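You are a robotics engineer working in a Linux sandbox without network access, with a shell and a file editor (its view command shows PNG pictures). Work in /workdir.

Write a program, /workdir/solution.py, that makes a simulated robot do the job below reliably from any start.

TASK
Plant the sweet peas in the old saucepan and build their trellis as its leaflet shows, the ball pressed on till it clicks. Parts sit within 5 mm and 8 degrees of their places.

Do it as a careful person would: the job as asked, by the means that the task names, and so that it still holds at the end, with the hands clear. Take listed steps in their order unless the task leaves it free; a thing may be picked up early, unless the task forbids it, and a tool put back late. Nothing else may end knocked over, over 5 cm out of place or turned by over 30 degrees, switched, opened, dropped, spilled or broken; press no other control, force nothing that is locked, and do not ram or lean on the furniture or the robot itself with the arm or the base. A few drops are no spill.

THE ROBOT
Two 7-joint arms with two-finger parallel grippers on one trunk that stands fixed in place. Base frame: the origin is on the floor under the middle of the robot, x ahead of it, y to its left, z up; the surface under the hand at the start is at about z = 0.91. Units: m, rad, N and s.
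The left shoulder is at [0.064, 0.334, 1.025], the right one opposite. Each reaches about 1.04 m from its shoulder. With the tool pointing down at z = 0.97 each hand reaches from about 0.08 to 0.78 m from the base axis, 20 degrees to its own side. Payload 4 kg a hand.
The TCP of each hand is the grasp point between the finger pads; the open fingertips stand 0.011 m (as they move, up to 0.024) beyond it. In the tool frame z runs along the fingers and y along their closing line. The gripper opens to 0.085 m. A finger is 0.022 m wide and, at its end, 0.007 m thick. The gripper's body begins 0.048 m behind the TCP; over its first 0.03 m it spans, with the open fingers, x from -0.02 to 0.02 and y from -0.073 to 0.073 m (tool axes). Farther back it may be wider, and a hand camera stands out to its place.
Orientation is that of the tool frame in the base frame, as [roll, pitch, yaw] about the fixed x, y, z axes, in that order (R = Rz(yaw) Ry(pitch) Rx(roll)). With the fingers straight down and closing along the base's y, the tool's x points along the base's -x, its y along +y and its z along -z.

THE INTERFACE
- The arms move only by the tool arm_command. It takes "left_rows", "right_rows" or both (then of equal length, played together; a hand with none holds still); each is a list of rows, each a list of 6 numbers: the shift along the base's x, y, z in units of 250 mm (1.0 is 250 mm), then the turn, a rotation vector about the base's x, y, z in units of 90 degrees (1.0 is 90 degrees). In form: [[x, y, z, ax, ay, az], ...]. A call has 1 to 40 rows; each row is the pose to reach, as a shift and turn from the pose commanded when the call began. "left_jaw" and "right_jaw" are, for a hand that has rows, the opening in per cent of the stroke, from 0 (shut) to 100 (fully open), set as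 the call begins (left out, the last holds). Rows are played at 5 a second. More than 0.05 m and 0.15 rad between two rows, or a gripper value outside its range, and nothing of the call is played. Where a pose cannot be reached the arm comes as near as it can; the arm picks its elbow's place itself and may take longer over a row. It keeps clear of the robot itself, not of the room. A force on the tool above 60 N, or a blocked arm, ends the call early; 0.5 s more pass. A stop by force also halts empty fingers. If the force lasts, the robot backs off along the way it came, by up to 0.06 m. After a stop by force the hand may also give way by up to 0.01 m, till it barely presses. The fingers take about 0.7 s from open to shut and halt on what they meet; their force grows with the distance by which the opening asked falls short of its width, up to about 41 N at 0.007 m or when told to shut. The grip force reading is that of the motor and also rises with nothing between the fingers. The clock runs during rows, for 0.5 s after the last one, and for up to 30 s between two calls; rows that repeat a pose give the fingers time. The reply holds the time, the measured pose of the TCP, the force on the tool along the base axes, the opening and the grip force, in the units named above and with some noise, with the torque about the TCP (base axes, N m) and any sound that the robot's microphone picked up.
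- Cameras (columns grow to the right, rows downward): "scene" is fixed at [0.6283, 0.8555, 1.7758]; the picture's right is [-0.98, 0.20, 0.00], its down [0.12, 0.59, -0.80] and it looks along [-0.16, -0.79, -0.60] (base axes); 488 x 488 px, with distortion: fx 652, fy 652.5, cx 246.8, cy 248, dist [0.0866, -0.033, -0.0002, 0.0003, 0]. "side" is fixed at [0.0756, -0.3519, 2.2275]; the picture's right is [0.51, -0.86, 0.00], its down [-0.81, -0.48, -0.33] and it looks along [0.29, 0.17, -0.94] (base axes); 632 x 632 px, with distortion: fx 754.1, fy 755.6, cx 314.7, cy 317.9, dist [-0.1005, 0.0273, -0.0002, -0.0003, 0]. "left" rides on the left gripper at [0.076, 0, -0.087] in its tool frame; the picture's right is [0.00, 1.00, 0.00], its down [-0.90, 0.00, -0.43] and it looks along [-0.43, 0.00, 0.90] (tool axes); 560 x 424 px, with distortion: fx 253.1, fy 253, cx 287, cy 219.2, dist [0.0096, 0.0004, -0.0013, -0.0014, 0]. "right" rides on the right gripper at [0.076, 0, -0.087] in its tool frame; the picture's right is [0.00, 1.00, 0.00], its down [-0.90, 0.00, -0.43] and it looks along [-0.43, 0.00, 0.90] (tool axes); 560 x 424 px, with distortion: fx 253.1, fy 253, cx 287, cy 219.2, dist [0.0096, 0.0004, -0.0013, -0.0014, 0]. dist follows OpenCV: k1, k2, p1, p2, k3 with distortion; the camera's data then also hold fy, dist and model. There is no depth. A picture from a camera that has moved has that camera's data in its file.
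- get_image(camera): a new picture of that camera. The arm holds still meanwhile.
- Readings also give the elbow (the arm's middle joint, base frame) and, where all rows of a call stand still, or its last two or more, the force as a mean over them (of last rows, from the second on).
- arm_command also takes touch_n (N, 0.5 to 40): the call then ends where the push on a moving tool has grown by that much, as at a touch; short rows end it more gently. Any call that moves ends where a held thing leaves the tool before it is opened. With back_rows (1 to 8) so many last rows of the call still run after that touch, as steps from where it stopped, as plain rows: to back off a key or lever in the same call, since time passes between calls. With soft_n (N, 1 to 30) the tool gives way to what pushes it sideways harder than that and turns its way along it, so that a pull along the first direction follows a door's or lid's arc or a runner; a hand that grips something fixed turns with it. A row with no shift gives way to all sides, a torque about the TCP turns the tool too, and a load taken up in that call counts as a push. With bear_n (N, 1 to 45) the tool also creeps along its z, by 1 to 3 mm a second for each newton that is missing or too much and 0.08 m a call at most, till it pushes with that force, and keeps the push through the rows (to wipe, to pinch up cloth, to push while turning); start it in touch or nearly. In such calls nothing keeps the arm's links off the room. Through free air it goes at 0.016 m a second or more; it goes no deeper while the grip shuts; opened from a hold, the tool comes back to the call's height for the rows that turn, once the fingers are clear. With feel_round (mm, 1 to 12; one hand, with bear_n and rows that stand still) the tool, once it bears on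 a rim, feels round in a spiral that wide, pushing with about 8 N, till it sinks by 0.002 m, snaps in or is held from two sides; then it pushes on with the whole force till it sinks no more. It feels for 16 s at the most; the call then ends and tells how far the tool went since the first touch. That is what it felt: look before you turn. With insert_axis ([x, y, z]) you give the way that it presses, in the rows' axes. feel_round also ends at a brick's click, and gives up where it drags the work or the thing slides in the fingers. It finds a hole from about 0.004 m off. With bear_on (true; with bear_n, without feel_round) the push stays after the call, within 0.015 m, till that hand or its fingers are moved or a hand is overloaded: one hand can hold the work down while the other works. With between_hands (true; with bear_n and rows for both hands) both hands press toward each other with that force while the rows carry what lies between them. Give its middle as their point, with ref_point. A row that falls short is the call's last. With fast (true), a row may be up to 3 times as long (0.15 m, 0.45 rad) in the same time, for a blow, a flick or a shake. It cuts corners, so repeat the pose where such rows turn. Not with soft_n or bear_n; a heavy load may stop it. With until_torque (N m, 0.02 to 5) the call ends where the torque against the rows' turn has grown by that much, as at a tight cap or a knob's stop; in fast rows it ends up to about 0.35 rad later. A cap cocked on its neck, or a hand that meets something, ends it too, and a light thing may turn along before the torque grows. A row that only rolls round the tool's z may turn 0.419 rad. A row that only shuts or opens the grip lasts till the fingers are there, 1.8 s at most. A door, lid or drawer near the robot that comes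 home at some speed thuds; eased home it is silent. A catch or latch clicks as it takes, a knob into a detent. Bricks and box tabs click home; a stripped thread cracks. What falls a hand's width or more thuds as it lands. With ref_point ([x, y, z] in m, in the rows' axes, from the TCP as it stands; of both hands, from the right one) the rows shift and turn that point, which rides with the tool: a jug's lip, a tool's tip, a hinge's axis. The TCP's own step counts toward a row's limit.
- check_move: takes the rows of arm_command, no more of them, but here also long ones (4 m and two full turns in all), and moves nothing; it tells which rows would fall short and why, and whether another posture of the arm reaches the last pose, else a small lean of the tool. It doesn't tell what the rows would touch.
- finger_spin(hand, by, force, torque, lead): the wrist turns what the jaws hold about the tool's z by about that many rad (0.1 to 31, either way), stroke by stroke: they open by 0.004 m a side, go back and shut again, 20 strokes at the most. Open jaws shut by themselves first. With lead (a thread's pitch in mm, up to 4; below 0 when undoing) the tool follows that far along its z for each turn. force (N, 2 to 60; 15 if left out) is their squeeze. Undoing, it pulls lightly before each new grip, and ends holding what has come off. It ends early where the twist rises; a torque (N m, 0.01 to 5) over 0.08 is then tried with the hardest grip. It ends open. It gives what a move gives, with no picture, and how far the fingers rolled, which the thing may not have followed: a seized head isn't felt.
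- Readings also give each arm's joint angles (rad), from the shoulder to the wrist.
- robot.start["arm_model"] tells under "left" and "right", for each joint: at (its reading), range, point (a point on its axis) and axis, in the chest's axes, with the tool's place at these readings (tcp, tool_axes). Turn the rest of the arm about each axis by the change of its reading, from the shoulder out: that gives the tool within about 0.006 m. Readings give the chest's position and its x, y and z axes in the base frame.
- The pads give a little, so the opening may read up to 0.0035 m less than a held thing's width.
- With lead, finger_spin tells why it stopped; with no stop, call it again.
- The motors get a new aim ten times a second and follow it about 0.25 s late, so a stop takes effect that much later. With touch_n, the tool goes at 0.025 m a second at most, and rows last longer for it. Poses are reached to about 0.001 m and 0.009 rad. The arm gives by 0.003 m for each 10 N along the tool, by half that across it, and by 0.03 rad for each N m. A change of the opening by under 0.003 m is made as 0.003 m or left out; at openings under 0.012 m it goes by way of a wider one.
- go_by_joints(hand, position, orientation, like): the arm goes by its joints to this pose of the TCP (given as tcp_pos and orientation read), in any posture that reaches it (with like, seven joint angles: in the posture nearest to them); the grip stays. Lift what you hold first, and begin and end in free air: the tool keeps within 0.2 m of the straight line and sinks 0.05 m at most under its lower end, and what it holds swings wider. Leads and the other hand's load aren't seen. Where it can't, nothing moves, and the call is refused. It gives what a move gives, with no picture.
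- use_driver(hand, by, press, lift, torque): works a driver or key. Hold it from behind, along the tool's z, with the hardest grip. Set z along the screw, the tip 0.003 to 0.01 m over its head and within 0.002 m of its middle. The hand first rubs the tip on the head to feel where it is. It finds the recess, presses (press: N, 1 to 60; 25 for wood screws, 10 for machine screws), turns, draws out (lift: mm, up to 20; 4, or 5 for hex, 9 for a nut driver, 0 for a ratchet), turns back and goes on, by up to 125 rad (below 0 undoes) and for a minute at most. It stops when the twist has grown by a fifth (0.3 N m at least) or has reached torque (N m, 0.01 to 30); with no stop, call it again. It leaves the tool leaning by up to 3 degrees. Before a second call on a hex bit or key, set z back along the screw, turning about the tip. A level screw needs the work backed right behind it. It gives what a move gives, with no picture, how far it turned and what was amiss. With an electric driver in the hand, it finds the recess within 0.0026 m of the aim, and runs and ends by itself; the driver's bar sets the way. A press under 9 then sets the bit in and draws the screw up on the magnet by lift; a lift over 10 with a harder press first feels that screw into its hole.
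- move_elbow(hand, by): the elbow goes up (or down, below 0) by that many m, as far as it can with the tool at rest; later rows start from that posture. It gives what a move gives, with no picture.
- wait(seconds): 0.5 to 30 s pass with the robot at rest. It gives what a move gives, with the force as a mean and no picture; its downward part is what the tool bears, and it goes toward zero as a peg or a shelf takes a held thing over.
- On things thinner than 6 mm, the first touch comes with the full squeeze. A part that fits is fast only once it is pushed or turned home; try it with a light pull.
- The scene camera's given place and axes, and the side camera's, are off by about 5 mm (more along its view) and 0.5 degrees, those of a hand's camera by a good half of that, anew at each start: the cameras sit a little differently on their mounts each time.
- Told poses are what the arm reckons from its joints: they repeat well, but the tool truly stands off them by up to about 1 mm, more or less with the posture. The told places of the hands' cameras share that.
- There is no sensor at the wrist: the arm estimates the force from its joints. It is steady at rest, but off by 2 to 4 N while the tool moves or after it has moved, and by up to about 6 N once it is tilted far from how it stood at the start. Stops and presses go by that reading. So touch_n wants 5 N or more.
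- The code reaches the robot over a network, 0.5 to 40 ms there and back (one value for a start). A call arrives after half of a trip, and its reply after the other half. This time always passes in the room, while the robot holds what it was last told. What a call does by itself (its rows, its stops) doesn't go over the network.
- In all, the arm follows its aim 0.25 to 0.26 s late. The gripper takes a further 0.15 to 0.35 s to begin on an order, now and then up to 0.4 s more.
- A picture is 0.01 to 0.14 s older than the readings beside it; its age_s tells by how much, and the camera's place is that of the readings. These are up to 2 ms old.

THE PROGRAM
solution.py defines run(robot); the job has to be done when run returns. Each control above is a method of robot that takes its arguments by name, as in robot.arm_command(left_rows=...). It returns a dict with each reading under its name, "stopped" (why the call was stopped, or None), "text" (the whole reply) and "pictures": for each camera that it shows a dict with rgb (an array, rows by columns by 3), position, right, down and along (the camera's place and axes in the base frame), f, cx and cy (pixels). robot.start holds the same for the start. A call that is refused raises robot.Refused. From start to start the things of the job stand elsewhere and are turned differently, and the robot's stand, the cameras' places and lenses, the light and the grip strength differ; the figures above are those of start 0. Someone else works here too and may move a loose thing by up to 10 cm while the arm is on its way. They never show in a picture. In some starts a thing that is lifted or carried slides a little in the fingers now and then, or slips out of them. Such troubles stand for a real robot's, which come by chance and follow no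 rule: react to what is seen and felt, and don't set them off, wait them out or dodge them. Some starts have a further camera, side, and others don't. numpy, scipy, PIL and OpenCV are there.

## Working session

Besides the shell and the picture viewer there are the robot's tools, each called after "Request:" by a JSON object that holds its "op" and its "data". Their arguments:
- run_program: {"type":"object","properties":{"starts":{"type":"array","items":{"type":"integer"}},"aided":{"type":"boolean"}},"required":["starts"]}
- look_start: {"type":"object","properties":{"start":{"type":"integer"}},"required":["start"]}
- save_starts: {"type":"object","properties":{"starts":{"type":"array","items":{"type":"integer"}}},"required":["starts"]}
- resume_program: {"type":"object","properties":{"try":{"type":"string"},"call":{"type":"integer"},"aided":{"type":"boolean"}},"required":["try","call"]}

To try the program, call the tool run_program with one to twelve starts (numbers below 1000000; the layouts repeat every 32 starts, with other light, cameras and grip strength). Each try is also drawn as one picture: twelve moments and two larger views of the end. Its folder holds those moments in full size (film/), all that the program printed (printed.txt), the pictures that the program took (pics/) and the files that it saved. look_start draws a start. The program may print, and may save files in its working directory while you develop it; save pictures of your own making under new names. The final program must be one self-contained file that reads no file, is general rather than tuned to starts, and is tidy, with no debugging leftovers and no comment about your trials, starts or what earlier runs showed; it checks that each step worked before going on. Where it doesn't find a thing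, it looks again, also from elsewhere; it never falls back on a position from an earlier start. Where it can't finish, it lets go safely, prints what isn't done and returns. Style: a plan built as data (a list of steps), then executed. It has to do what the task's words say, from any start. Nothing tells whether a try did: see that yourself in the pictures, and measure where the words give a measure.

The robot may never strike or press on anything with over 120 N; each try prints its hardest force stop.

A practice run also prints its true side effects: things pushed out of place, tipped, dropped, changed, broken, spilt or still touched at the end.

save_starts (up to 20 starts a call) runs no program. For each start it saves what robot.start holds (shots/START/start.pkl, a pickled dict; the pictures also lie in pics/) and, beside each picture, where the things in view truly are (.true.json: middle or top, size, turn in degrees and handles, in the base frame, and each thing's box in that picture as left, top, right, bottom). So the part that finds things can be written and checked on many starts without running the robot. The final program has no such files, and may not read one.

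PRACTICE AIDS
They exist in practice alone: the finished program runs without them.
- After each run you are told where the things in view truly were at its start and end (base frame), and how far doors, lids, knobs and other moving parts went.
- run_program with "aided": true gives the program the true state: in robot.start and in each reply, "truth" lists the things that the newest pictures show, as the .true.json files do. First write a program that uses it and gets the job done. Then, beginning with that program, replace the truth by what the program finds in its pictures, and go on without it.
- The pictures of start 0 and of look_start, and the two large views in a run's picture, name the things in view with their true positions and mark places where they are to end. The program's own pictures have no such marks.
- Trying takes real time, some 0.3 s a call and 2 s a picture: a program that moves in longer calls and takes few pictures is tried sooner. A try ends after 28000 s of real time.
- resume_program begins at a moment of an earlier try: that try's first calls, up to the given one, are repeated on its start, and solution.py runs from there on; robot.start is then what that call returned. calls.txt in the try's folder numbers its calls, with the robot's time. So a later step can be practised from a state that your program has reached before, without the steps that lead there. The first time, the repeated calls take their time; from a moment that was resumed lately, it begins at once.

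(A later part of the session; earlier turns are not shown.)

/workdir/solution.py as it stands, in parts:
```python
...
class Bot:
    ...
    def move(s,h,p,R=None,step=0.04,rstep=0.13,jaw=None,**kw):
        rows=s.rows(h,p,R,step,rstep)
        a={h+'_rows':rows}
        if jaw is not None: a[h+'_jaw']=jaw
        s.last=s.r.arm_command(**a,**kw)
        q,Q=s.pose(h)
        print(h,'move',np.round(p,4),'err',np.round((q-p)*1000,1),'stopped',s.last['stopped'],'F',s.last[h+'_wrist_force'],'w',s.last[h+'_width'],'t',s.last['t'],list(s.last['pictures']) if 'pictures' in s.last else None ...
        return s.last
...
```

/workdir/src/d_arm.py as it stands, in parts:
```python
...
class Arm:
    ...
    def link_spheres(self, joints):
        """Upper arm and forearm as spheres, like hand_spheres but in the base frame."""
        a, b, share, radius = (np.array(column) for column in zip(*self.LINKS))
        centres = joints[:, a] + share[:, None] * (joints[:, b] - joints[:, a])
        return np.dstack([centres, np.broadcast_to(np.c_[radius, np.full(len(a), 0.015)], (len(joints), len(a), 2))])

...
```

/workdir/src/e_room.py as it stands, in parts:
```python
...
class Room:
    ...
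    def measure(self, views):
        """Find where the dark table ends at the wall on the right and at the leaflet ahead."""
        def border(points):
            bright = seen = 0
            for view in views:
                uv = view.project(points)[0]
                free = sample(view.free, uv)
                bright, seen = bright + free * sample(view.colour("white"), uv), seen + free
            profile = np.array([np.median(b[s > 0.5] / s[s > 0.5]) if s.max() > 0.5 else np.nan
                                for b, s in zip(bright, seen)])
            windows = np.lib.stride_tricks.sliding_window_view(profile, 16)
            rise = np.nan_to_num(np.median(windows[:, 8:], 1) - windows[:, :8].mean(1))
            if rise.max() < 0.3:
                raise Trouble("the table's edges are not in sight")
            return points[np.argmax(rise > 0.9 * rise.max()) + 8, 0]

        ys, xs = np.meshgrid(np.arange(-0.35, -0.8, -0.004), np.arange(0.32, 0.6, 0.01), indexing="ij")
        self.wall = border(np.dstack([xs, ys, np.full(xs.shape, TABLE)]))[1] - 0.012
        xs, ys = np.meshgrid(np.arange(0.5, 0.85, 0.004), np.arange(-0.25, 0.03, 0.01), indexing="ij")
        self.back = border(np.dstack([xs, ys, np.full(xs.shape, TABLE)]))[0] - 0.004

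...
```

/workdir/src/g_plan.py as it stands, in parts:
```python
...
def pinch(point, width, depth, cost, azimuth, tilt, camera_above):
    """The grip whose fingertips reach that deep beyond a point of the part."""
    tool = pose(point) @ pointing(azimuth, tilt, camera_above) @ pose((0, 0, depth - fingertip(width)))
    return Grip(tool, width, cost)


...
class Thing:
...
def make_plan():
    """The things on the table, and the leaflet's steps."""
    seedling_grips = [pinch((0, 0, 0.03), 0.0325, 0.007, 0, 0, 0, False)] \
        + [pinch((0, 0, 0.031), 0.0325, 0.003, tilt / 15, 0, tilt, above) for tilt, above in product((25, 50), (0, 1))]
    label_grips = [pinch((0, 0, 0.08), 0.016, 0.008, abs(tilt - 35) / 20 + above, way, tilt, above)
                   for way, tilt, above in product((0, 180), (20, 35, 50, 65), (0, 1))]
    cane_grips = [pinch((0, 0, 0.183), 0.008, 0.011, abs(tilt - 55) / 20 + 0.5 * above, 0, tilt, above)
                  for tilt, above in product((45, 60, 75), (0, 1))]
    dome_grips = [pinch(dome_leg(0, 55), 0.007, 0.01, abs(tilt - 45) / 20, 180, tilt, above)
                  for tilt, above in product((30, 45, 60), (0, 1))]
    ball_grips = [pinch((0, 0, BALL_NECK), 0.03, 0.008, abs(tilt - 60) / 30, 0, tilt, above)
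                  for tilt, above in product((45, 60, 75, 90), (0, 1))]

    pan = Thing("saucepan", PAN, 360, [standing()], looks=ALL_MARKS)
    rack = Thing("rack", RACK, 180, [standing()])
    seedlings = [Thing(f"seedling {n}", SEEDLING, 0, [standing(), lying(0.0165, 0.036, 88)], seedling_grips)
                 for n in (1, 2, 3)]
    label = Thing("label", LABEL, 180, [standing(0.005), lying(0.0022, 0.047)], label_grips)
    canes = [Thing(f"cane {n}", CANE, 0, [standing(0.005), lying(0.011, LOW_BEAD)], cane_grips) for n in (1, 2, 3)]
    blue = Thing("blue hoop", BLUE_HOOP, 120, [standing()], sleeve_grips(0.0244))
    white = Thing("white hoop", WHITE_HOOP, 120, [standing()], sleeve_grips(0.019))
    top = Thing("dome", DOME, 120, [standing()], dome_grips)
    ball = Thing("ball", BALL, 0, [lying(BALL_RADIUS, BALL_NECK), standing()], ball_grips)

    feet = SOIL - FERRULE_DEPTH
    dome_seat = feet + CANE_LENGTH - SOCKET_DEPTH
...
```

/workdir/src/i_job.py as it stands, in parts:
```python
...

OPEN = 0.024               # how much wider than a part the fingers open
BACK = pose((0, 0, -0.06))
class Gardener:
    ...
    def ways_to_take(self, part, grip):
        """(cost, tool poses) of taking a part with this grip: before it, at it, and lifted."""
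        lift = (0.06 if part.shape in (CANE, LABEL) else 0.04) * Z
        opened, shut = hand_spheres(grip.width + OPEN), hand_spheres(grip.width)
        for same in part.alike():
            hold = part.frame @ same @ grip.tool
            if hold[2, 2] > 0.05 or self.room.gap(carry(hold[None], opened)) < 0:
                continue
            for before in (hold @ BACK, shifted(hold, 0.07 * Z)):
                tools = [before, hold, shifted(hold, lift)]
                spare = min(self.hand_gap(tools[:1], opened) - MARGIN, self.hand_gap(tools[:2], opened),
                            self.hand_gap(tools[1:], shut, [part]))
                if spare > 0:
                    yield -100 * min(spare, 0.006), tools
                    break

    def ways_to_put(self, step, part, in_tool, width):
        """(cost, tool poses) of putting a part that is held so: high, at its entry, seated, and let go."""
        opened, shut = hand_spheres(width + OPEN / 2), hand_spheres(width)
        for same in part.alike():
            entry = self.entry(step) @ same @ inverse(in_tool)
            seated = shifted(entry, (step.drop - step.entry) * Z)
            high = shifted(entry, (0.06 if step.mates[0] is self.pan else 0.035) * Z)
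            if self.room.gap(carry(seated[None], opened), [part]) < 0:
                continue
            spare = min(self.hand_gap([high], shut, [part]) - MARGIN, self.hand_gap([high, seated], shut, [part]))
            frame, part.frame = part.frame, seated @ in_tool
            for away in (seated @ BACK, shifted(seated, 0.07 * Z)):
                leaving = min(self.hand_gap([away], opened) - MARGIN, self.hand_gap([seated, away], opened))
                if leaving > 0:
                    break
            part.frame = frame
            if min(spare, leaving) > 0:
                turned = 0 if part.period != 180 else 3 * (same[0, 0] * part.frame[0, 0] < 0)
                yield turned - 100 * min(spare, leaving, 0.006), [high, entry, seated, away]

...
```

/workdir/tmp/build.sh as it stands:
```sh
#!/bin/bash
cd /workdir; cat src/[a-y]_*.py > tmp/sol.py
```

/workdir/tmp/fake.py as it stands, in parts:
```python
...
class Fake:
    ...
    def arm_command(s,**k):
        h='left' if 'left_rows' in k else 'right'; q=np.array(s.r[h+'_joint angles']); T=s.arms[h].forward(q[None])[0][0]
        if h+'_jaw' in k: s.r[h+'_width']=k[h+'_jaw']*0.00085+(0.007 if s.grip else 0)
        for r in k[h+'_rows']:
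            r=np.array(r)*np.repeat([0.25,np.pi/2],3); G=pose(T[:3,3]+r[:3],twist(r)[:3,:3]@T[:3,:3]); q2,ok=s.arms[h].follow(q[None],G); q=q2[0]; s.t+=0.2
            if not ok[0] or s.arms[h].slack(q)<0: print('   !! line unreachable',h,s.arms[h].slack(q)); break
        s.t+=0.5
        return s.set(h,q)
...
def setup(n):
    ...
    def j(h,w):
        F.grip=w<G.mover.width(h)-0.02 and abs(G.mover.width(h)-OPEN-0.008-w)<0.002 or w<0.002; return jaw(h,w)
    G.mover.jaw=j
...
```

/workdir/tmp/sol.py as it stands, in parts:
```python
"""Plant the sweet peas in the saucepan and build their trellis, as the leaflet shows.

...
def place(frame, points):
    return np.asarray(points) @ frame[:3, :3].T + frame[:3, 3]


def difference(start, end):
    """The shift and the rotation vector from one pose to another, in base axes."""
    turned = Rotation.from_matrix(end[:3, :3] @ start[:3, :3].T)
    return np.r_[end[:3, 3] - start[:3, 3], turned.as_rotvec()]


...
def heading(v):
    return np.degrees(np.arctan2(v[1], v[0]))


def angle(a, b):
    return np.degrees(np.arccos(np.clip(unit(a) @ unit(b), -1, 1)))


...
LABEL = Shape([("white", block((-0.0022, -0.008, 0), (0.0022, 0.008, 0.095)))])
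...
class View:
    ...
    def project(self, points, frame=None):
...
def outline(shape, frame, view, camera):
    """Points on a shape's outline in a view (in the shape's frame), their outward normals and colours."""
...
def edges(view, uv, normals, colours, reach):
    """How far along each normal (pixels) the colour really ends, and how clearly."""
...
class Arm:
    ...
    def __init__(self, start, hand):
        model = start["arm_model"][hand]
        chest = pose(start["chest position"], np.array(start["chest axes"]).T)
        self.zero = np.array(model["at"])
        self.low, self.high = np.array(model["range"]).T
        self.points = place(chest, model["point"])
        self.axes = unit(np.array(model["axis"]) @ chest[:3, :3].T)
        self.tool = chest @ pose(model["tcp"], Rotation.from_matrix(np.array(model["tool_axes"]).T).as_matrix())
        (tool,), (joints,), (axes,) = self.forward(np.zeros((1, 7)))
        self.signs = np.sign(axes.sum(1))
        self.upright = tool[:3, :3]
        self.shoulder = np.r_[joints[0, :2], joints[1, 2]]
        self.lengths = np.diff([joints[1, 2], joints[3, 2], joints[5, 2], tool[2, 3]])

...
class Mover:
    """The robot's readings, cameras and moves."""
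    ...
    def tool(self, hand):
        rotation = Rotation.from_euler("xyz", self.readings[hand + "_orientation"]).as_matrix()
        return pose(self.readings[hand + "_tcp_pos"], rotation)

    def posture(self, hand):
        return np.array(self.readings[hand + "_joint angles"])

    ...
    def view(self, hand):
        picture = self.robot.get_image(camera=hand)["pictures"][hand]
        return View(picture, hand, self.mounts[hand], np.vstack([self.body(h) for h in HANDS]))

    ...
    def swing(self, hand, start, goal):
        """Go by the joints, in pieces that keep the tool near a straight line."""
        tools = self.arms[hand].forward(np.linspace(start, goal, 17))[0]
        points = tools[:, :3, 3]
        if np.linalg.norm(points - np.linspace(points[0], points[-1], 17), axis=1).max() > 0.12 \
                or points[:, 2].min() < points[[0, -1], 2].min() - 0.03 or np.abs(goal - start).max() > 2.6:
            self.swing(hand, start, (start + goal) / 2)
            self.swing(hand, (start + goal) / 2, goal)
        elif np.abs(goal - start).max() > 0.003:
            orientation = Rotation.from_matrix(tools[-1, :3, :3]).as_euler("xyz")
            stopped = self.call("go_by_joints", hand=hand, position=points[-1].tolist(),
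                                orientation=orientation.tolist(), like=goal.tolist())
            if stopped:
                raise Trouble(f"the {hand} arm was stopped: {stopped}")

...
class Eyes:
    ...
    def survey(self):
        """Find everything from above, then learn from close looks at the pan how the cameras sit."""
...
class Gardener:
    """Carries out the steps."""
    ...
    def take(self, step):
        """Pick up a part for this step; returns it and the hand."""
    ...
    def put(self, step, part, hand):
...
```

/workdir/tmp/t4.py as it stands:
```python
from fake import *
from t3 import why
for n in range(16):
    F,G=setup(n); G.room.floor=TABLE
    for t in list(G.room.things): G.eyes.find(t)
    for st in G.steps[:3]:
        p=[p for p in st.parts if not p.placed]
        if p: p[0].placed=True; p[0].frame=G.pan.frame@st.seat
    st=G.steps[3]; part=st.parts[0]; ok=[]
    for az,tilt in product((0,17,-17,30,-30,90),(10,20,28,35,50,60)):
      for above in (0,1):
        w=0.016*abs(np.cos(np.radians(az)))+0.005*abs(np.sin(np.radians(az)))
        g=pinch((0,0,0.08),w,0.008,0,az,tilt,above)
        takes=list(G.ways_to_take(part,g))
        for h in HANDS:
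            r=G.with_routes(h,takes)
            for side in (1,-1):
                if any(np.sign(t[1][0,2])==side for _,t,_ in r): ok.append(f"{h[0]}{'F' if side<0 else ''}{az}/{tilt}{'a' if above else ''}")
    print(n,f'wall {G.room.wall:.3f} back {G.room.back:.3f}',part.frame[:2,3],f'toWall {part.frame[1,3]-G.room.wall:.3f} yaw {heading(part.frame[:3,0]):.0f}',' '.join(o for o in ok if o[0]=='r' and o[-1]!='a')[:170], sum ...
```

View /workdir/tmp/a.png

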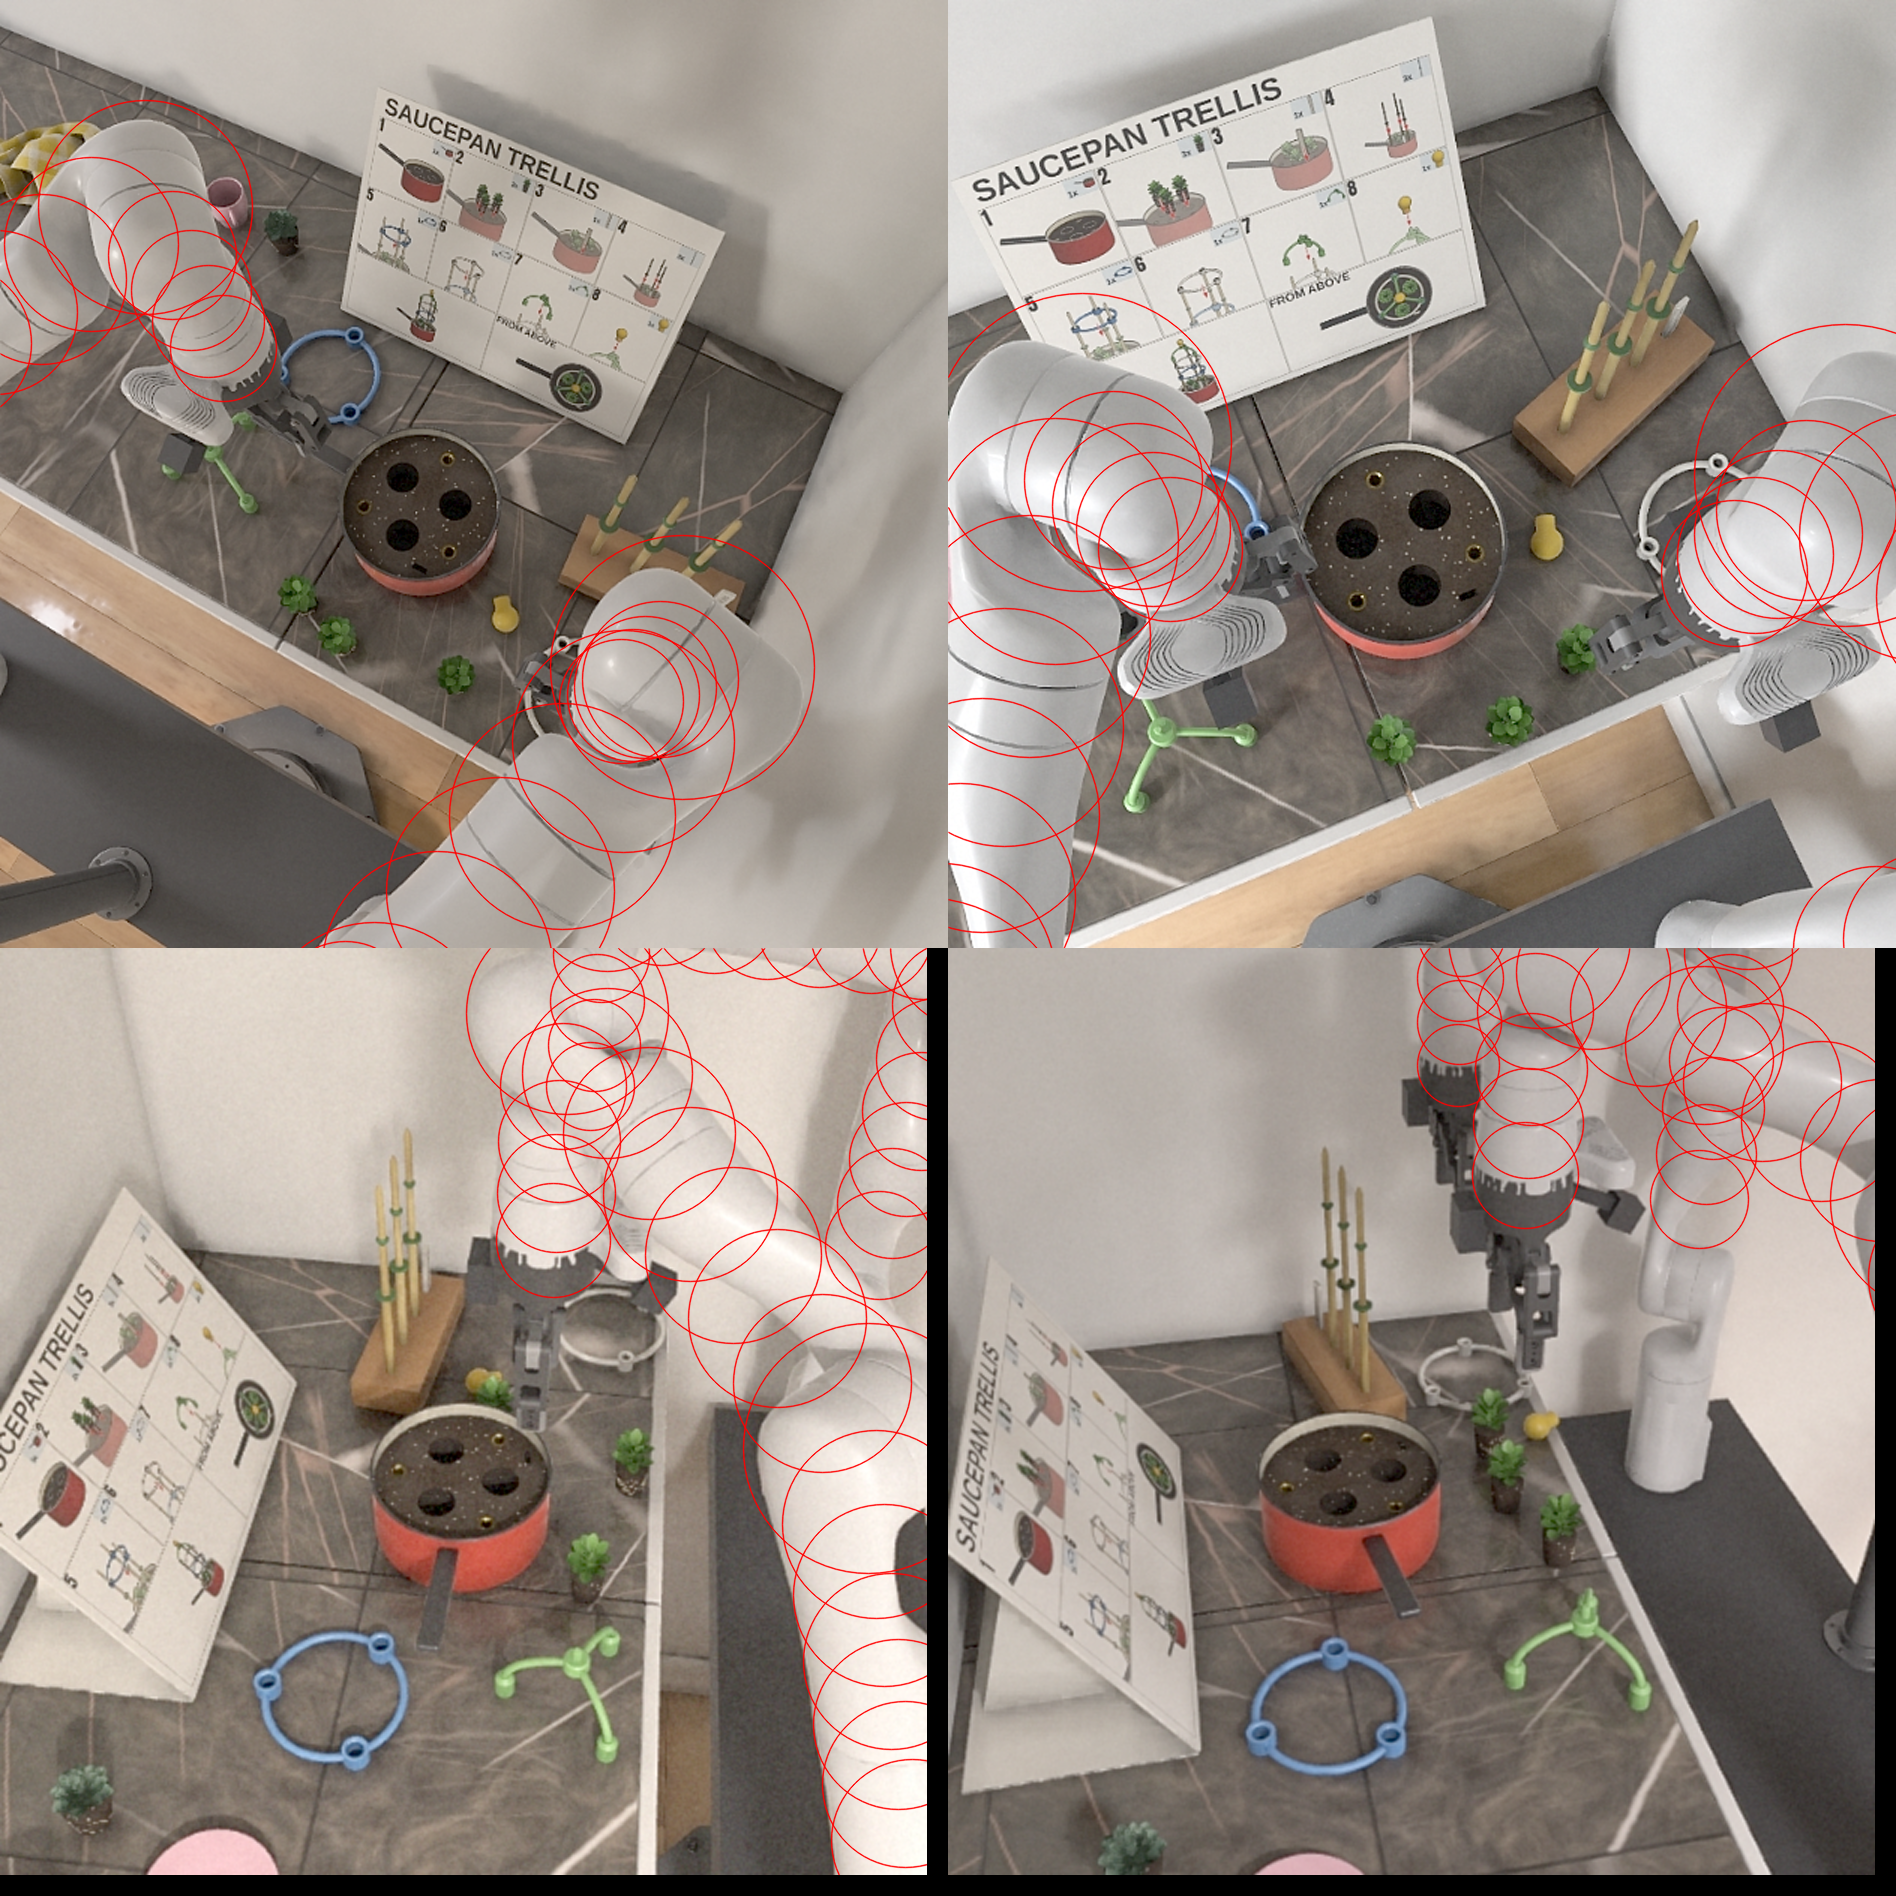

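```bash
cd /workdir; sed -i 's/np.full(len(a), 0.015)/np.full(len(a), 0.008)/' src/d_arm.py; sed -i 's/\[1\] - 0.012$/[1] - 0.016/' src/e_room.py; bash tmp/build.sh; cd tmp; sed -i 's/product((0,17,-17,30,-30,90),(10,20,28,35,50,60))/product((0,-8,-17,-25,-33),(28,38,50,60))/' t4.py; python t4.py
```

```text
0 wall -0.514 back 0.668 [ 0.487 -0.44 ] toWall 0.074 yaw 12 r-17/50 0
1 wall -0.566 back 0.712 [ 0.572 -0.494] toWall 0.072 yaw 3 r-8/60 r-17/60 0
2 wall -0.514 back 0.664 [ 0.537 -0.427] toWall 0.087 yaw 0 r0/28 r0/38 r0/50 r-8/38 r-8/50 r-17/50 0
3 wall -0.610 back 0.716 [ 0.61  -0.516] toWall 0.094 yaw 21 r-17/50 r-17/60 0
4 wall -0.510 back 0.712 [ 0.567 -0.41 ] toWall 0.100 yaw -23 r0/28 r0/38 r0/50 r0/60 r-8/38 r-8/50 r-8/60 r-17/50 r-17/60 10
5 wall -0.510 back 0.664 [ 0.538 -0.417] toWall 0.093 yaw -7 r0/28 r0/38 r0/50 r-8/38 r-8/50 r-17/50 2
6 wall -0.510 back 0.712 [ 0.578 -0.424] toWall 0.086 yaw -4 r0/28 r0/38 r0/50 r0/60 r-8/38 r-8/50 r-8/60 r-17/50 r-17/60 0
7 wall -0.562 back 0.660 [ 0.532 -0.481] toWall 0.081 yaw -12 r0/28 r0/38 r0/50 r-8/38 r-8/50 r-17/50 0
8 wall -0.510 back 0.704 [ 0.599 -0.405] toWall 0.105 yaw 4 r0/28 r0/38 r0/50 r0/60 r-8/38 r-8/50 r-8/60 r-17/50 r-17/60 0
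9 wall -0.510 back 0.716 [ 0.589 -0.42 ] toWall 0.090 yaw 8 r-8/38 r-8/50 r-8/60 r-17/50 r-17/60 0
10 wall -0.614 back 0.708 [ 0.577 -0.52 ] toWall 0.094 yaw -12 r0/28 r0/38 r0/50 r0/60 r-8/38 r-8/50 r-8/60 r-17/50 r-17/60 0
11 wall -0.610 back 0.612 [ 0.546 -0.481] toWall 0.129 yaw 0 r0/28 r0/38 r0/50 r0/60 r-8/38 r-8/50 r-17/50 0
12 wall -0.510 back 0.664 [ 0.519 -0.384] toWall 0.126 yaw -20 r0/28 r0/38 r0/50 r-8/38 r-8/50 r-8/60 r-17/50 r-17/60 12
13 wall -0.514 back 0.668 [ 0.53  -0.411] toWall 0.103 yaw -10 r0/28 r0/38 r0/50 r-8/38 r-8/50 r-17/50 6
14 wall -0.510 back 0.660 [ 0.474 -0.433] toWall 0.077 yaw -3 r0/50 r-8/38 r-8/50 r-17/50 2
  no truth for rack
15 wall -0.566 back 0.660 [ 0.528 -0.466] toWall 0.100 yaw -31 r0/28 r0/38 r0/50 r-8/38 r-8/50 r-8/60 r-17/50 r-17/60 8
```

```bash
cd /workdir; python - <<'E'
s=open('src/g_plan.py').read()
old=s[s.index("    label_grips ="):s.index("    cane_grips =")]
new='''    label_grips = [pinch((0, 0, 0.083), 0.016, 0.008, abs(tilt - 38) / 20 + abs(askew) / 5 + above + way / 90,
                         way + askew, tilt, above) for way, askew, tilt, above
                   in product((0, 180), (0, -9, -17, -23, 17), (28, 38, 45, 52, 60), (0, 1))]
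'''
s=s.replace(old,new).replace('Thing("label", LABEL, 180','Thing("label", LABEL, 360')
open('src/g_plan.py','w').write(s)
s=open('src/i_job.py').read()
s=s.replace("""                turned = 0 if part.period != 180 else 3 * (same[0, 0] * part.frame[0, 0] < 0)
                yield turned - 100""","""                yield -100""").replace("OPEN = 0.024 ","OPEN = 0.02  ")
open('src/i_job.py','w').write(s)
E
bash tmp/build.sh; cd tmp; sed -i 's/w<G.mover.width(h)-0.02 and/w<G.mover.width(h)-0.015 and/' fake.py; (python fake.py 0 1 2 > f1.txt & python fake.py 3 4 5 > f2.txt; wait); cat f1.txt f2.txt
```

```text
== 0 wall -0.514 back 0.668
survey cpu 4.6 sim 60 calls 16
seedling 2 right  tilt 0 above 0 az 37->30 obs az 180 el 41 d 0.32 cpu 1.3+1.3 sim 25 calls 18
seedling 3 right  tilt 0 above 0 az 24->23 obs az 165 el 41 d 0.32 cpu 1.3+1.3 sim 26 calls 19
seedling 1 right  tilt 0 above 0 az 66->32 obs az 150 el 41 d 0.32 cpu 1.5+1.2 sim 26 calls 19
label      right  tilt 52 above 0 az -5->-12 obs az 90 el 41 d 0.32 cpu 1.7+3.0 sim 42 calls 24
cane 1     right  tilt 60 above 0 az -27->5 obs az 90 el 41 d 0.24 cpu 2.4+1.2 sim 25 calls 18
cane 2     right  tilt 60 above 0 az -27->25 obs az 90 el 56 d 0.25 cpu 2.5+0.9 sim 25 calls 17
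cane 3     right  tilt 60 above 0 az -47->-15 obs az 75 el 41 d 0.32 cpu 2.0+1.0 sim 27 calls 17
blue hoop  left   tilt 50 above 1 az -73->-85 obs az 165 el 28 d 0.23 cpu 0.6+1.3 sim 40 calls 20
white hoop left   tilt 50 above 1 az -63->-85 obs az 165 el 28 d 0.23 cpu 3.7+8.5 sim 40 calls 21
dome       left   tilt 45 above 0 az 67->-55 obs az -164 el 27 d 0.30 cpu 1.4+1.5 sim 41 calls 22
ball       left   tilt 75 above 0 az 26->-95 obs az -180 el 27 d 0.24 cpu 2.4+1.7 sim 30 calls 21
== 1 wall -0.566 back 0.712
survey cpu 4.5 sim 54 calls 15
seedling 1 right  tilt 0 above 0 az 66->34 obs az 180 el 41 d 0.32 cpu 0.9+1.2 sim 25 calls 18
seedling 2 right  tilt 0 above 0 az 64->29 obs az 165 el 41 d 0.32 cpu 1.3+1.1 sim 28 calls 19
seedling 3 right  tilt 0 above 0 az 44->34 obs az 165 el 41 d 0.32 cpu 1.1+1.6 sim 27 calls 19
label      right  tilt 52 above 0 az -6->-10 obs az 90 el 41 d 0.24 cpu 1.4+1.4 sim 42 calls 21
cane 1     right  tilt 60 above 0 az -17->-1 obs az 105 el 41 d 0.24 cpu 2.2+0.9 sim 23 calls 17
cane 2     right  tilt 60 above 0 az 3->39 obs az 75 el 56 d 0.25 cpu 2.1+1.0 sim 26 calls 18
cane 3     right  tilt 60 above 0 az 3->39 obs az 120 el 41 d 0.24 cpu 1.7+1.3 sim 28 calls 17
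TROUBLE no grip fits the blue hoop ['  File "/workdir/tmp/sol.py", line 1228, in take', '    part, hand, grip, tools, route = self.choose(step, parts)', '                                     ~~~~~~~~~~~^^^^^^^^^^^^^']
== 2 wall -0.514 back 0.664
survey cpu 4.5 sim 47 calls 15
seedling 2 right  tilt 0 above 0 az 10->22 obs az 105 el 41 d 0.24 cpu 0.9+1.1 sim 32 calls 19
seedling 1 right  tilt 0 above 0 az 10->16 obs az 105 el 41 d 0.24 cpu 1.1+1.2 sim 23 calls 18
seedling 3 left   tilt 0 above 0 az -65->-47 obs az -90 el 41 d 0.32 cpu 1.8+1.2 sim 33 calls 20
label      right  tilt 38 above 0 az -0->-2 obs az 90 el 41 d 0.24 cpu 0.5+1.4 sim 43 calls 21
cane 1     right  tilt 60 above 0 az -20->-2 obs az 90 el 41 d 0.24 cpu 2.3+0.9 sim 24 calls 17
cane 2     right  tilt 60 above 0 az -20->18 obs az 75 el 56 d 0.25 cpu 2.3+0.9 sim 23 calls 17
cane 3     right  tilt 60 above 0 az -20->-2 obs az 75 el 41 d 0.32 cpu 1.9+0.9 sim 23 calls 16
TROUBLE no grip fits the blue hoop ['  File "/workdir/tmp/sol.py", line 1228, in take', '    part, hand, grip, tools, route = self.choose(step, parts)', '                                     ~~~~~~~~~~~^^^^^^^^^^^^^']
== 3 wall -0.610 back 0.716
survey cpu 5.1 sim 63 calls 20
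seedling 1 right  tilt 0 above 0 az 62->32 obs az 105 el 41 d 0.24 cpu 1.1+1.2 sim 27 calls 18
seedling 2 right  tilt 0 above 0 az 45->25 obs az 105 el 41 d 0.24 cpu 1.0+1.4 sim 23 calls 17
seedling 3 right  tilt 0 above 0 az 26->33 obs az 105 el 41 d 0.24 cpu 0.9+1.7 sim 25 calls 18
label      right  tilt 52 above 0 az 4->-17 obs az 90 el 41 d 0.24 cpu 2.6+1.2 sim 37 calls 21
cane 1     right  tilt 60 above 0 az -19->0 obs az 105 el 41 d 0.24 cpu 2.1+0.8 sim 23 calls 17
cane 2     right  tilt 60 above 0 az -19->0 obs az 90 el 56 d 0.25 cpu 2.0+1.0 sim 24 calls 17
cane 3     right  tilt 60 above 0 az -39->-40 obs az 75 el 41 d 0.32 cpu 1.7+0.9 sim 25 calls 17
blue hoop  left   tilt 60 above 1 az -85->-90 obs az 164 el 28 d 0.23 cpu 0.6+1.3 sim 32 calls 19
TROUBLE no free place for the right hand ['  File "/workdir/tmp/sol.py", line 928, in watch', '    self.take_up(hand, sorted(options, key=lambda option: option[0]), sweep, may_ask)', '    ~~~~~~~~~~~~^^^^^^^^^^^^^^^^^^^^^^^^^^^^^^^^^^^^^^^^^^^^^^^^^^^^^^^^^^^^^^^^^^^^^']
== 4 wall -0.510 back 0.712
survey cpu 4.5 sim 48 calls 15
seedling 2 left   tilt 0 above 0 az -57->-38 obs az -90 el 56 d 0.25 cpu 1.4+1.3 sim 32 calls 19
seedling 1 right  tilt 0 above 0 az 59->28 obs az 60 el 41 d 0.24 cpu 1.3+1.5 sim 32 calls 21
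seedling 3 right  tilt 0 above 0 az 14->30 obs az 60 el 41 d 0.24 cpu 0.9+1.3 sim 24 calls 18
label      right  tilt 38 above 0 az -23->0 obs az 90 el 41 d 0.24 cpu 0.2+0.8 sim 28 calls 17
cane 1     right  tilt 60 above 0 az -23->-0 obs az 105 el 41 d 0.24 cpu 2.4+0.9 sim 23 calls 16
cane 2     right  tilt 60 above 0 az -43->-20 obs az 75 el 56 d 0.25 cpu 2.5+1.0 sim 26 calls 18
cane 3     right  tilt 60 above 0 az -43->0 obs az 75 el 41 d 0.32 cpu 2.1+1.0 sim 25 calls 18
blue hoop  left   tilt 50 above 1 az -96->-90 obs az -180 el 28 d 0.23 cpu 0.7+1.2 sim 33 calls 19
TROUBLE no free place for the right hand ['  File "/workdir/tmp/sol.py", line 928, in watch', '    self.take_up(hand, sorted(options, key=lambda option: option[0]), sweep, may_ask)', '    ~~~~~~~~~~~~^^^^^^^^^^^^^^^^^^^^^^^^^^^^^^^^^^^^^^^^^^^^^^^^^^^^^^^^^^^^^^^^^^^^^']
== 5 wall -0.510 back 0.664
survey cpu 4.3 sim 43 calls 15
seedling 3 right  tilt 0 above 0 az -3->30 obs az 165 el 41 d 0.32 cpu 0.6+1.3 sim 28 calls 18
seedling 1 right  tilt 0 above 0 az 49->22 obs az 150 el 41 d 0.32 cpu 1.3+1.3 sim 26 calls 19
seedling 2 right  tilt 0 above 0 az 36->33 obs az 150 el 41 d 0.32 cpu 1.2+1.6 sim 25 calls 19
label      right  tilt 38 above 0 az -7->0 obs az 90 el 41 d 0.24 cpu 1.6+9.6 sim 48 calls 23
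cane 1     right  tilt 60 above 0 az -27->0 obs az 105 el 41 d 0.24 cpu 1.4+0.9 sim 22 calls 17
cane 2     right  tilt 60 above 0 az -27->20 obs az 90 el 56 d 0.25 cpu 2.3+1.0 sim 23 calls 17
cane 3     right  tilt 60 above 0 az -27->0 obs az 75 el 41 d 0.32 cpu 1.8+0.9 sim 23 calls 16
blue hoop  left   tilt 50 above 1 az -92->-90 obs az -180 el 28 d 0.23 cpu 0.8+1.2 sim 35 calls 18
TROUBLE no free place for the right hand ['  File "/workdir/tmp/sol.py", line 908, in make_way', '    self.take_up(hand, sorted(options, key=lambda option: option[0]), sweep + (0, 0, 0, 0.03, 0))', '    ~~~~~~~~~~~~^^^^^^^^^^^^^^^^^^^^^^^^^^^^^^^^^^^^^^^^^^^^^^^^^^^^^^^^^^^^^^^^^^^^^^^^^^^^^^^^^']
```

```bash
cd /workdir; cat > src/z_dev.py <<'E'


# ================================================================ DEV ONLY
import pickle, base64, traceback, time
np.set_printoptions(precision=4, suppress=True, linewidth=170)
DEV = {"n": 0, "truth": {}, "G": None, "k": 0}
RESUME = None
def mm(v): return "[" + " ".join(f"{1000*a:.1f}" for a in v[:3]) + ("|" + " ".join(f"{np.degrees(a):.1f}" for a in v[3:]) if len(v) > 3 else "") + "]"
class Spy:
    def __init__(s, r): s.r = r; s.start = r.start; s.Refused = r.Refused; s.last = r.start
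    def __getattr__(s, name):
        def f(**k):
            try: out = getattr(s.r, name)(**k)
            except s.r.Refused as e:
                print("  REFUSED", name, e); raise
            DEV["n"] += 1
            if name == "get_image":
                if out.get("truth"):
                    tr = out["truth"]; DEV["truth"] = tr["things"] if isinstance(tr, dict) else tr
                return out
            h = k.get("hand") or ("left" if "left_rows" in k else "right")
            extra = {a: b for a, b in k.items() if a.endswith("jaw") or a in ("touch_n", "bear_n", "feel_round", "soft_n")}
            note = ""
            if name == "go_by_joints":
                e = np.abs(np.array(out[h + "_joint angles"]) - k["like"]).max(); note = f"qerr {e:.2f}" if e > 0.06 else ""
            low = out["text"].lower()
            snd = [l for l in out["text"].splitlines() if any(w in l.lower() for w in ("sound", "click", "thud", "felt", "heard"))]
            if extra or out["stopped"] or note or snd or np.abs(out[h + "_wrist_force"]).max() > 8:
                print(f"  #{DEV['n']} t{out['t']:.0f} {h[0]} {name[:3]} {extra} p{np.array(out[h+'_tcp_pos'])} F{np.round(out[h+'_wrist_force'],1)} w{out[h+'_width']:.4f} g{out[h+'_grip_force']:.0f}", out["stopped"] or "", note, *snd)
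            return out
        return f
def draw(view, items, sc=3):
    im = (255 * (np.clip(view.image, 0, 255) / 255) ** 0.6).astype(np.uint8)[:, :, ::-1].copy(); im[view.free < 0.5] //= 2
    im = cv2.resize(im, None, fx=sc, fy=sc, interpolation=cv2.INTER_CUBIC); allp = []
    for shape, frame in items:
        pts, nr, col = outline(shape, frame, view, view.frame)
        if not len(pts): continue
        uv = view.project(place(frame, pts))[0]; f, c = edges(view, uv, nr, col, 2.5 * shape.rough // 0.5 * 0.5); allp.append(uv)
        for p, ff, cc in zip(uv, f, c):
            cv2.circle(im, tuple(np.round(((p + 0.5) * sc - 0.5) * 16).astype(int)), 10, (0, 255, 0) if cc > 0.5 and abs(ff) < 1.2 * shape.rough else (0, 0, 255), -1, cv2.LINE_AA, 4)
    if allp:
        a = np.vstack(allp); lo = np.maximum((a.min(0) - 30) * sc, 0).astype(int); hi = ((a.max(0) + 30) * sc).astype(int); im = im[lo[1]:hi[1], lo[0]:hi[0]]
    if view.frame[2, 1] > 0: im = cv2.rotate(im, cv2.ROTATE_180)
    return im
SHAPES = {k: v for k, v in list(globals().items()) if isinstance(v, Shape)}
def shape_name(s): return next((k for k, v in SHAPES.items() if v is s), "?")
_fit = fit
def fit(guesses, views, *a, **k):
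    before = [(shape_name(g.shape), g.frame, g.doubt, g.pivot) for g in guesses]
    out = _fit(guesses, views, *a, **k)
    who = traceback.extract_stack()[-2].name
    if who != "find" and not (who == "confirm" and len(views) > 3):
        tag = f"{DEV['n']:03d}_{who}_{DEV['k']}"; DEV["k"] += 1
        print(f"  fit {tag}:", "; ".join(f"{n} {mm(difference(f, g.frame))} " + ",".join(f"{m:.0f}/{c}" for m, c in zip(g.match, g.count)) for (n, f, _, _), g in zip(before, guesses)))
        pickle.dump({"before": before, "after": [g.frame for g in guesses], "views": [(v.number, v.hand, v.frame, np.packbits(v.free > 0.5)) for v in views],
                     "things": [(t.name, shape_name(t.shape), t.frame) for t in DEV["G"].room.things]}, open(f"fit_{tag}.pkl", "wb"))
    return out
_view = Mover.view
def view(s, hand):
    v = _view(s, hand); v.number = DEV["n"]; return v
Mover.view = view
KEY = {"saucepan": "saucepan", "rack": "rack", "cane": "beaded", "label": "label", "blue": "blue", "white": "white", "dome": "dome", "ball": "ball", "seedling": "seedling"}
def versus(t):
    c = [x for x in DEV["truth"] if KEY[t.name.split()[0]] in x["name"]]
    if not c or t.frame is None: return f"{t.name}: -"
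    pts = place(t.frame, t.shape.cloud); mid = place(t.frame, t.shape.middle)
    x = min(c, key=lambda x: np.linalg.norm(np.array(x["centre"]) - mid))
    return f"{t.name}: err{mm(np.r_[mid[:2] - x['centre'][:2], pts[:, 2].min() - x['foot_top_z'][0]])} true z{x['foot_top_z']} tilt {x['tilt']} yaw {x['yaw']} (mine {heading(t.frame[:3, 0]) - 90:.1f})"
def state(G):
    return {"things": [(t.frame, t.placed, shape_name(t.looks)) for t in G.room.things], "mounts": G.mover.mounts, "room": (G.room.floor, G.room.wall, G.room.back), "n": DEV["n"]}
def wrap(cls, name, after):
    old = getattr(cls, name)
    def new(s, *a, **k):
        out = old(s, *a, **k); after(s, a, out); return out
    setattr(cls, name, new)
def saved(G, label):
    pickle.dump(state(G), open(f"state_{DEV['n']}.pkl", "wb")); print(f"== {label} done at call {DEV['n']} t {G.mover.readings['t']:.0f} cpu {time.process_time():.0f}")
def after_survey(s, a, out):
    print("wall", s.room.wall, "back", s.room.back, "mounts", {h: mm(difference(np.eye(4), m)) for h, m in s.mover.mounts.items()})
    if DEV["truth"]:
        for t in s.room.things: print("  ", versus(t))
    saved(DEV["G"], "survey")
wrap(Eyes, "survey", after_survey)
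def after_choose(s, a, out):
    tz = out[2].tool[:3, :3]; print(f"choose {out[0].name} {out[1]} tilt {angle(tz[:, 2], -Z):.0f} az {heading(tz[:, 2]):.0f} above {int(tz[2, 0] > 0)} at {out[0].frame[:3, 3]}")
wrap(Gardener, "choose", after_choose)
def after_put(s, a, out):
    if DEV["truth"]: print("  ", versus(a[1]))
    saved(s, a[1].name)
wrap(Gardener, "put", after_put)
_init = Gardener.__init__
def init(s, robot):
    _init(s, robot); DEV["G"] = s
    if RESUME:
        st = pickle.loads(base64.b64decode(RESUME)); DEV["n"] = st["n"]; s.mover.mounts = st["mounts"]; s.room.floor, s.room.wall, s.room.back = st["room"]
        for t, (f, p, l) in zip(s.room.things, st["things"]): t.frame, t.placed, t.looks = f, p, SHAPES[l]
        s.steps = s.steps[sum(t.placed for t in s.room.things):]; s.eyes.survey = lambda: None
        if "left_tcp_pos" not in robot.start or "arm_model" not in robot.start: print("resume keys", list(robot.start))
Gardener.__init__ = init
_run = run
def run(robot):
    try: _run(Spy(robot))
    except Exception: print(traceback.format_exc())
E
cat > tmp/build.sh <<'E'
#!/bin/bash
# build.sh            -> tmp/sol.py only
# build.sh dev [state.pkl] -> solution.py with the dev logger ; build.sh final -> clean solution.py
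cd /workdir; cat src/[a-y]_*.py > tmp/sol.py
if [ "$1" = dev ]; then cat tmp/sol.py src/z_dev.py > solution.py
  if [ -n "$2" ]; then echo "RESUME = '$(base64 -w0 $2)'" >> solution.py; fi
  if [ -f tmp/extra.py ]; then cat tmp/extra.py >> solution.py; fi
fi
if [ "$1" = final ]; then cp tmp/sol.py solution.py; fi
E
cat > tmp/extra.py <<'E'
def work(s):
    s.eyes.survey()
    for step in s.steps[:7]: s.put(step, *s.take(step))
Gardener.work = work
E
bash tmp/build.sh dev; python -c "import solution"
```

```text
(no output)
```

Request:
{"op": "run_program", "data": {"starts": [0], "aided": true}}

```text
start 0: the program ran to its end; ended at 85 s after 37 calls; force stops 0; side effects: none; picture: runs/005_start0/film.png
truly, at the start (base frame, m): old red saucepan middle [0.496, -0.034, 0.962], turned -85.0 degrees; white trellis hoop middle [0.315, -0.343, 0.918], turned 177.0 degrees; sweet pea seedling middle [0.304, -0.021, 0.951], turned -93.0 degrees; blue trellis hoop middle [0.561, 0.131, 0.918], turned -73.0 degrees; sweet pea seedling middle [0.334, -0.111, 0.951], turned -55.0 degrees; beaded cane middle [0.477, -0.391, 1.06], turned -77.0 degrees; sweet pea label middle [0.487, -0.44, 0.962], turned -78.0 degrees; sweet pea seedling middle [0.33, -0.203, 0.951], turned -175.0 degrees; beaded cane middle [0.466, -0.342, 1.06], turned -77.0 degrees; beaded cane middle [0.455, -0.293, 1.06], turned -77.0 degrees; green trellis dome middle [0.34, 0.119, 0.948], turned -83.0 degrees; yellow ball finial middle [0.265, -0.224, 0.925], turned -154.0 degrees; cane rack middle [0.471, -0.366, 0.93], turned -78.0 degrees
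truly, at the end (base frame, m): old red saucepan middle [0.496, -0.034, 0.962], turned -85.0 degrees; white trellis hoop middle [0.315, -0.343, 0.918], turned 177.0 degrees; sweet pea seedling middle [0.304, -0.021, 0.951], turned -93.0 degrees; blue trellis hoop middle [0.561, 0.131, 0.918], turned -73.0 degrees; sweet pea seedling middle [0.333, -0.111, 0.951], turned -55.0 degrees; beaded cane middle [0.477, -0.391, 1.06], turned -77.0 degrees; sweet pea label middle [0.487, -0.44, 0.962], turned -78.0 degrees; sweet pea seedling middle [0.33, -0.203, 0.951], turned -175.0 degrees; beaded cane middle [0.466, -0.342, 1.06], turned -77.0 degrees; beaded cane middle [0.455, -0.293, 1.06], turned -77.0 degrees; green trellis dome middle [0.34, 0.119, 0.948], turned -83.0 degrees; yellow ball finial middle [0.265, -0.224, 0.925], turned -154.0 degrees; cane rack middle [0.471, -0.366, 0.93], turned -78.0 degrees; trellis leaflet middle [0.766, -0.06, 1.043], turned -90.0 degrees; small pink saucer middle [0.602, 0.33, 0.919], turned -90.0 degrees
60,200/296,200/305,148/232,0/0,147/231,81/155,0/0,47/68,0/0,0/0,119/171; DOME [-0.0 0.2 -0.4|-0.0 -0.0 -0.0] 159/208,1/1,130/171,0/0,42/50,0/0,25/32,0/0,0/0,0/0,112/184,0/0
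wall -0.5140000000000001 back 0.6680000000000001 mounts {'left': '[1.0 -1.1 -1.4|-0.2 -0.2 -0.0]', 'right': '[0.9 -2.8 0.6|0.1 -0.0 0.0]'}
   saucepan: err[0.1 -0.0 0.4] true z[0.91, 1.015] tilt 0 yaw -85.0 (mine -85.4)
   rack: err[0.1 -1.1 0.0] true z[0.91, 0.95] tilt 0 yaw -78.0 (mine -77.5)
   cane 1: err[-0.1 -1.1 0.5] true z[0.915, 1.205] tilt 0 yaw -77.0 (mine -87.9)
   cane 2: err[-0.3 -0.8 0.4] true z[0.915, 1.205] tilt 0 yaw -77.0 (mine -98.5)
   cane 3: err[-0.6 -0.5 0.3] true z[0.915, 1.205] tilt 0 yaw -77.0 (mine -87.8)
   label: err[-234.5 109.5 -0.0] true z[0.915, 1.01] tilt 0 yaw -78.0 (mine -87.3)
   blue hoop: err[1.0 4.6 -0.2] true z[0.91, 0.926] tilt 0 yaw -73.0 (mine -41.5)
   white hoop: err[1.5 0.0 -0.7] true z[0.91, 0.926] tilt 0 yaw 177.0 (mine -127.6)
   dome: err[0.6 0.9 -0.5] true z[0.91, 0.986] tilt 0 yaw -83.0 (mine -83.3)
   ball: err[0.4 0.5 0.7] true z[0.91, 0.94] tilt 90 yaw -154.0 (mine -38.4)
   seedling 1: err[0.0 -2.3 0.3] true z[0.91, 0.992] tilt 0 yaw -175.0 (mine -125.2)
   seedling 2: err[-0.3 0.0 0.2] true z[0.91, 0.992] tilt 0 yaw -93.0 (mine -97.3)
   seedling 3: err[0.9 1.2 0.2] true z[0.91, 0.992] tilt 0 yaw -55.0 (mine -98.6)
== survey done at call 28 t 68 cpu 14
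choose seedling 3 right tilt 0 az 0 above 0 at [ 0.3349 -0.1098  0.9102]
  #29 t74 r arm {'right_jaw': 61.76470588235295} p[ 0.4045 -0.0375  1.0662] F[ 0.6 -0.6 -1.9] w0.0518 g0  
  fit 032_confirm_1: SEEDLING [-2.3 1.0 0.0|-0.0 -0.0 -6.9] 74/98
  #34 t82 r arm {'touch_n': 8} p[ 0.3329 -0.1092  0.9572] F[-0.5  0.1 -0.7] w0.0525 g0  
  #35 t83 r arm {'right_jaw': 28.823529411764707} p[ 0.3328 -0.1091  0.9574] F[-0.3  0.8 -0.8] w0.0378 g41  
  #36 t84 r arm {'right_jaw': 61.76470588235295} p[ 0.3328 -0.1091  0.9574] F[-0.2  0.7 -1.2] w0.0528 g0  
Traceback (most recent call last):
  File "solution.py", line 1446, in run
    try: _run(Spy(robot))
         ~~~~^^^^^^^^^^^^
  File "solution.py", line 1344, in run
    Gardener(robot).work()
    ~~~~~~~~~~~~~~~~~~~~^^
  File "solution.py", line 1450, in work
    for step in s.steps[:7]: s.put(step, *s.take(step))
                                          ~~~~~~^^^^^^
  File "solution.py", line 1249, in take
    raise Trouble(f"the fingers did not close on the {part.name}")
<run_path>.Trouble: the fingers did not close on the seedling 3
```

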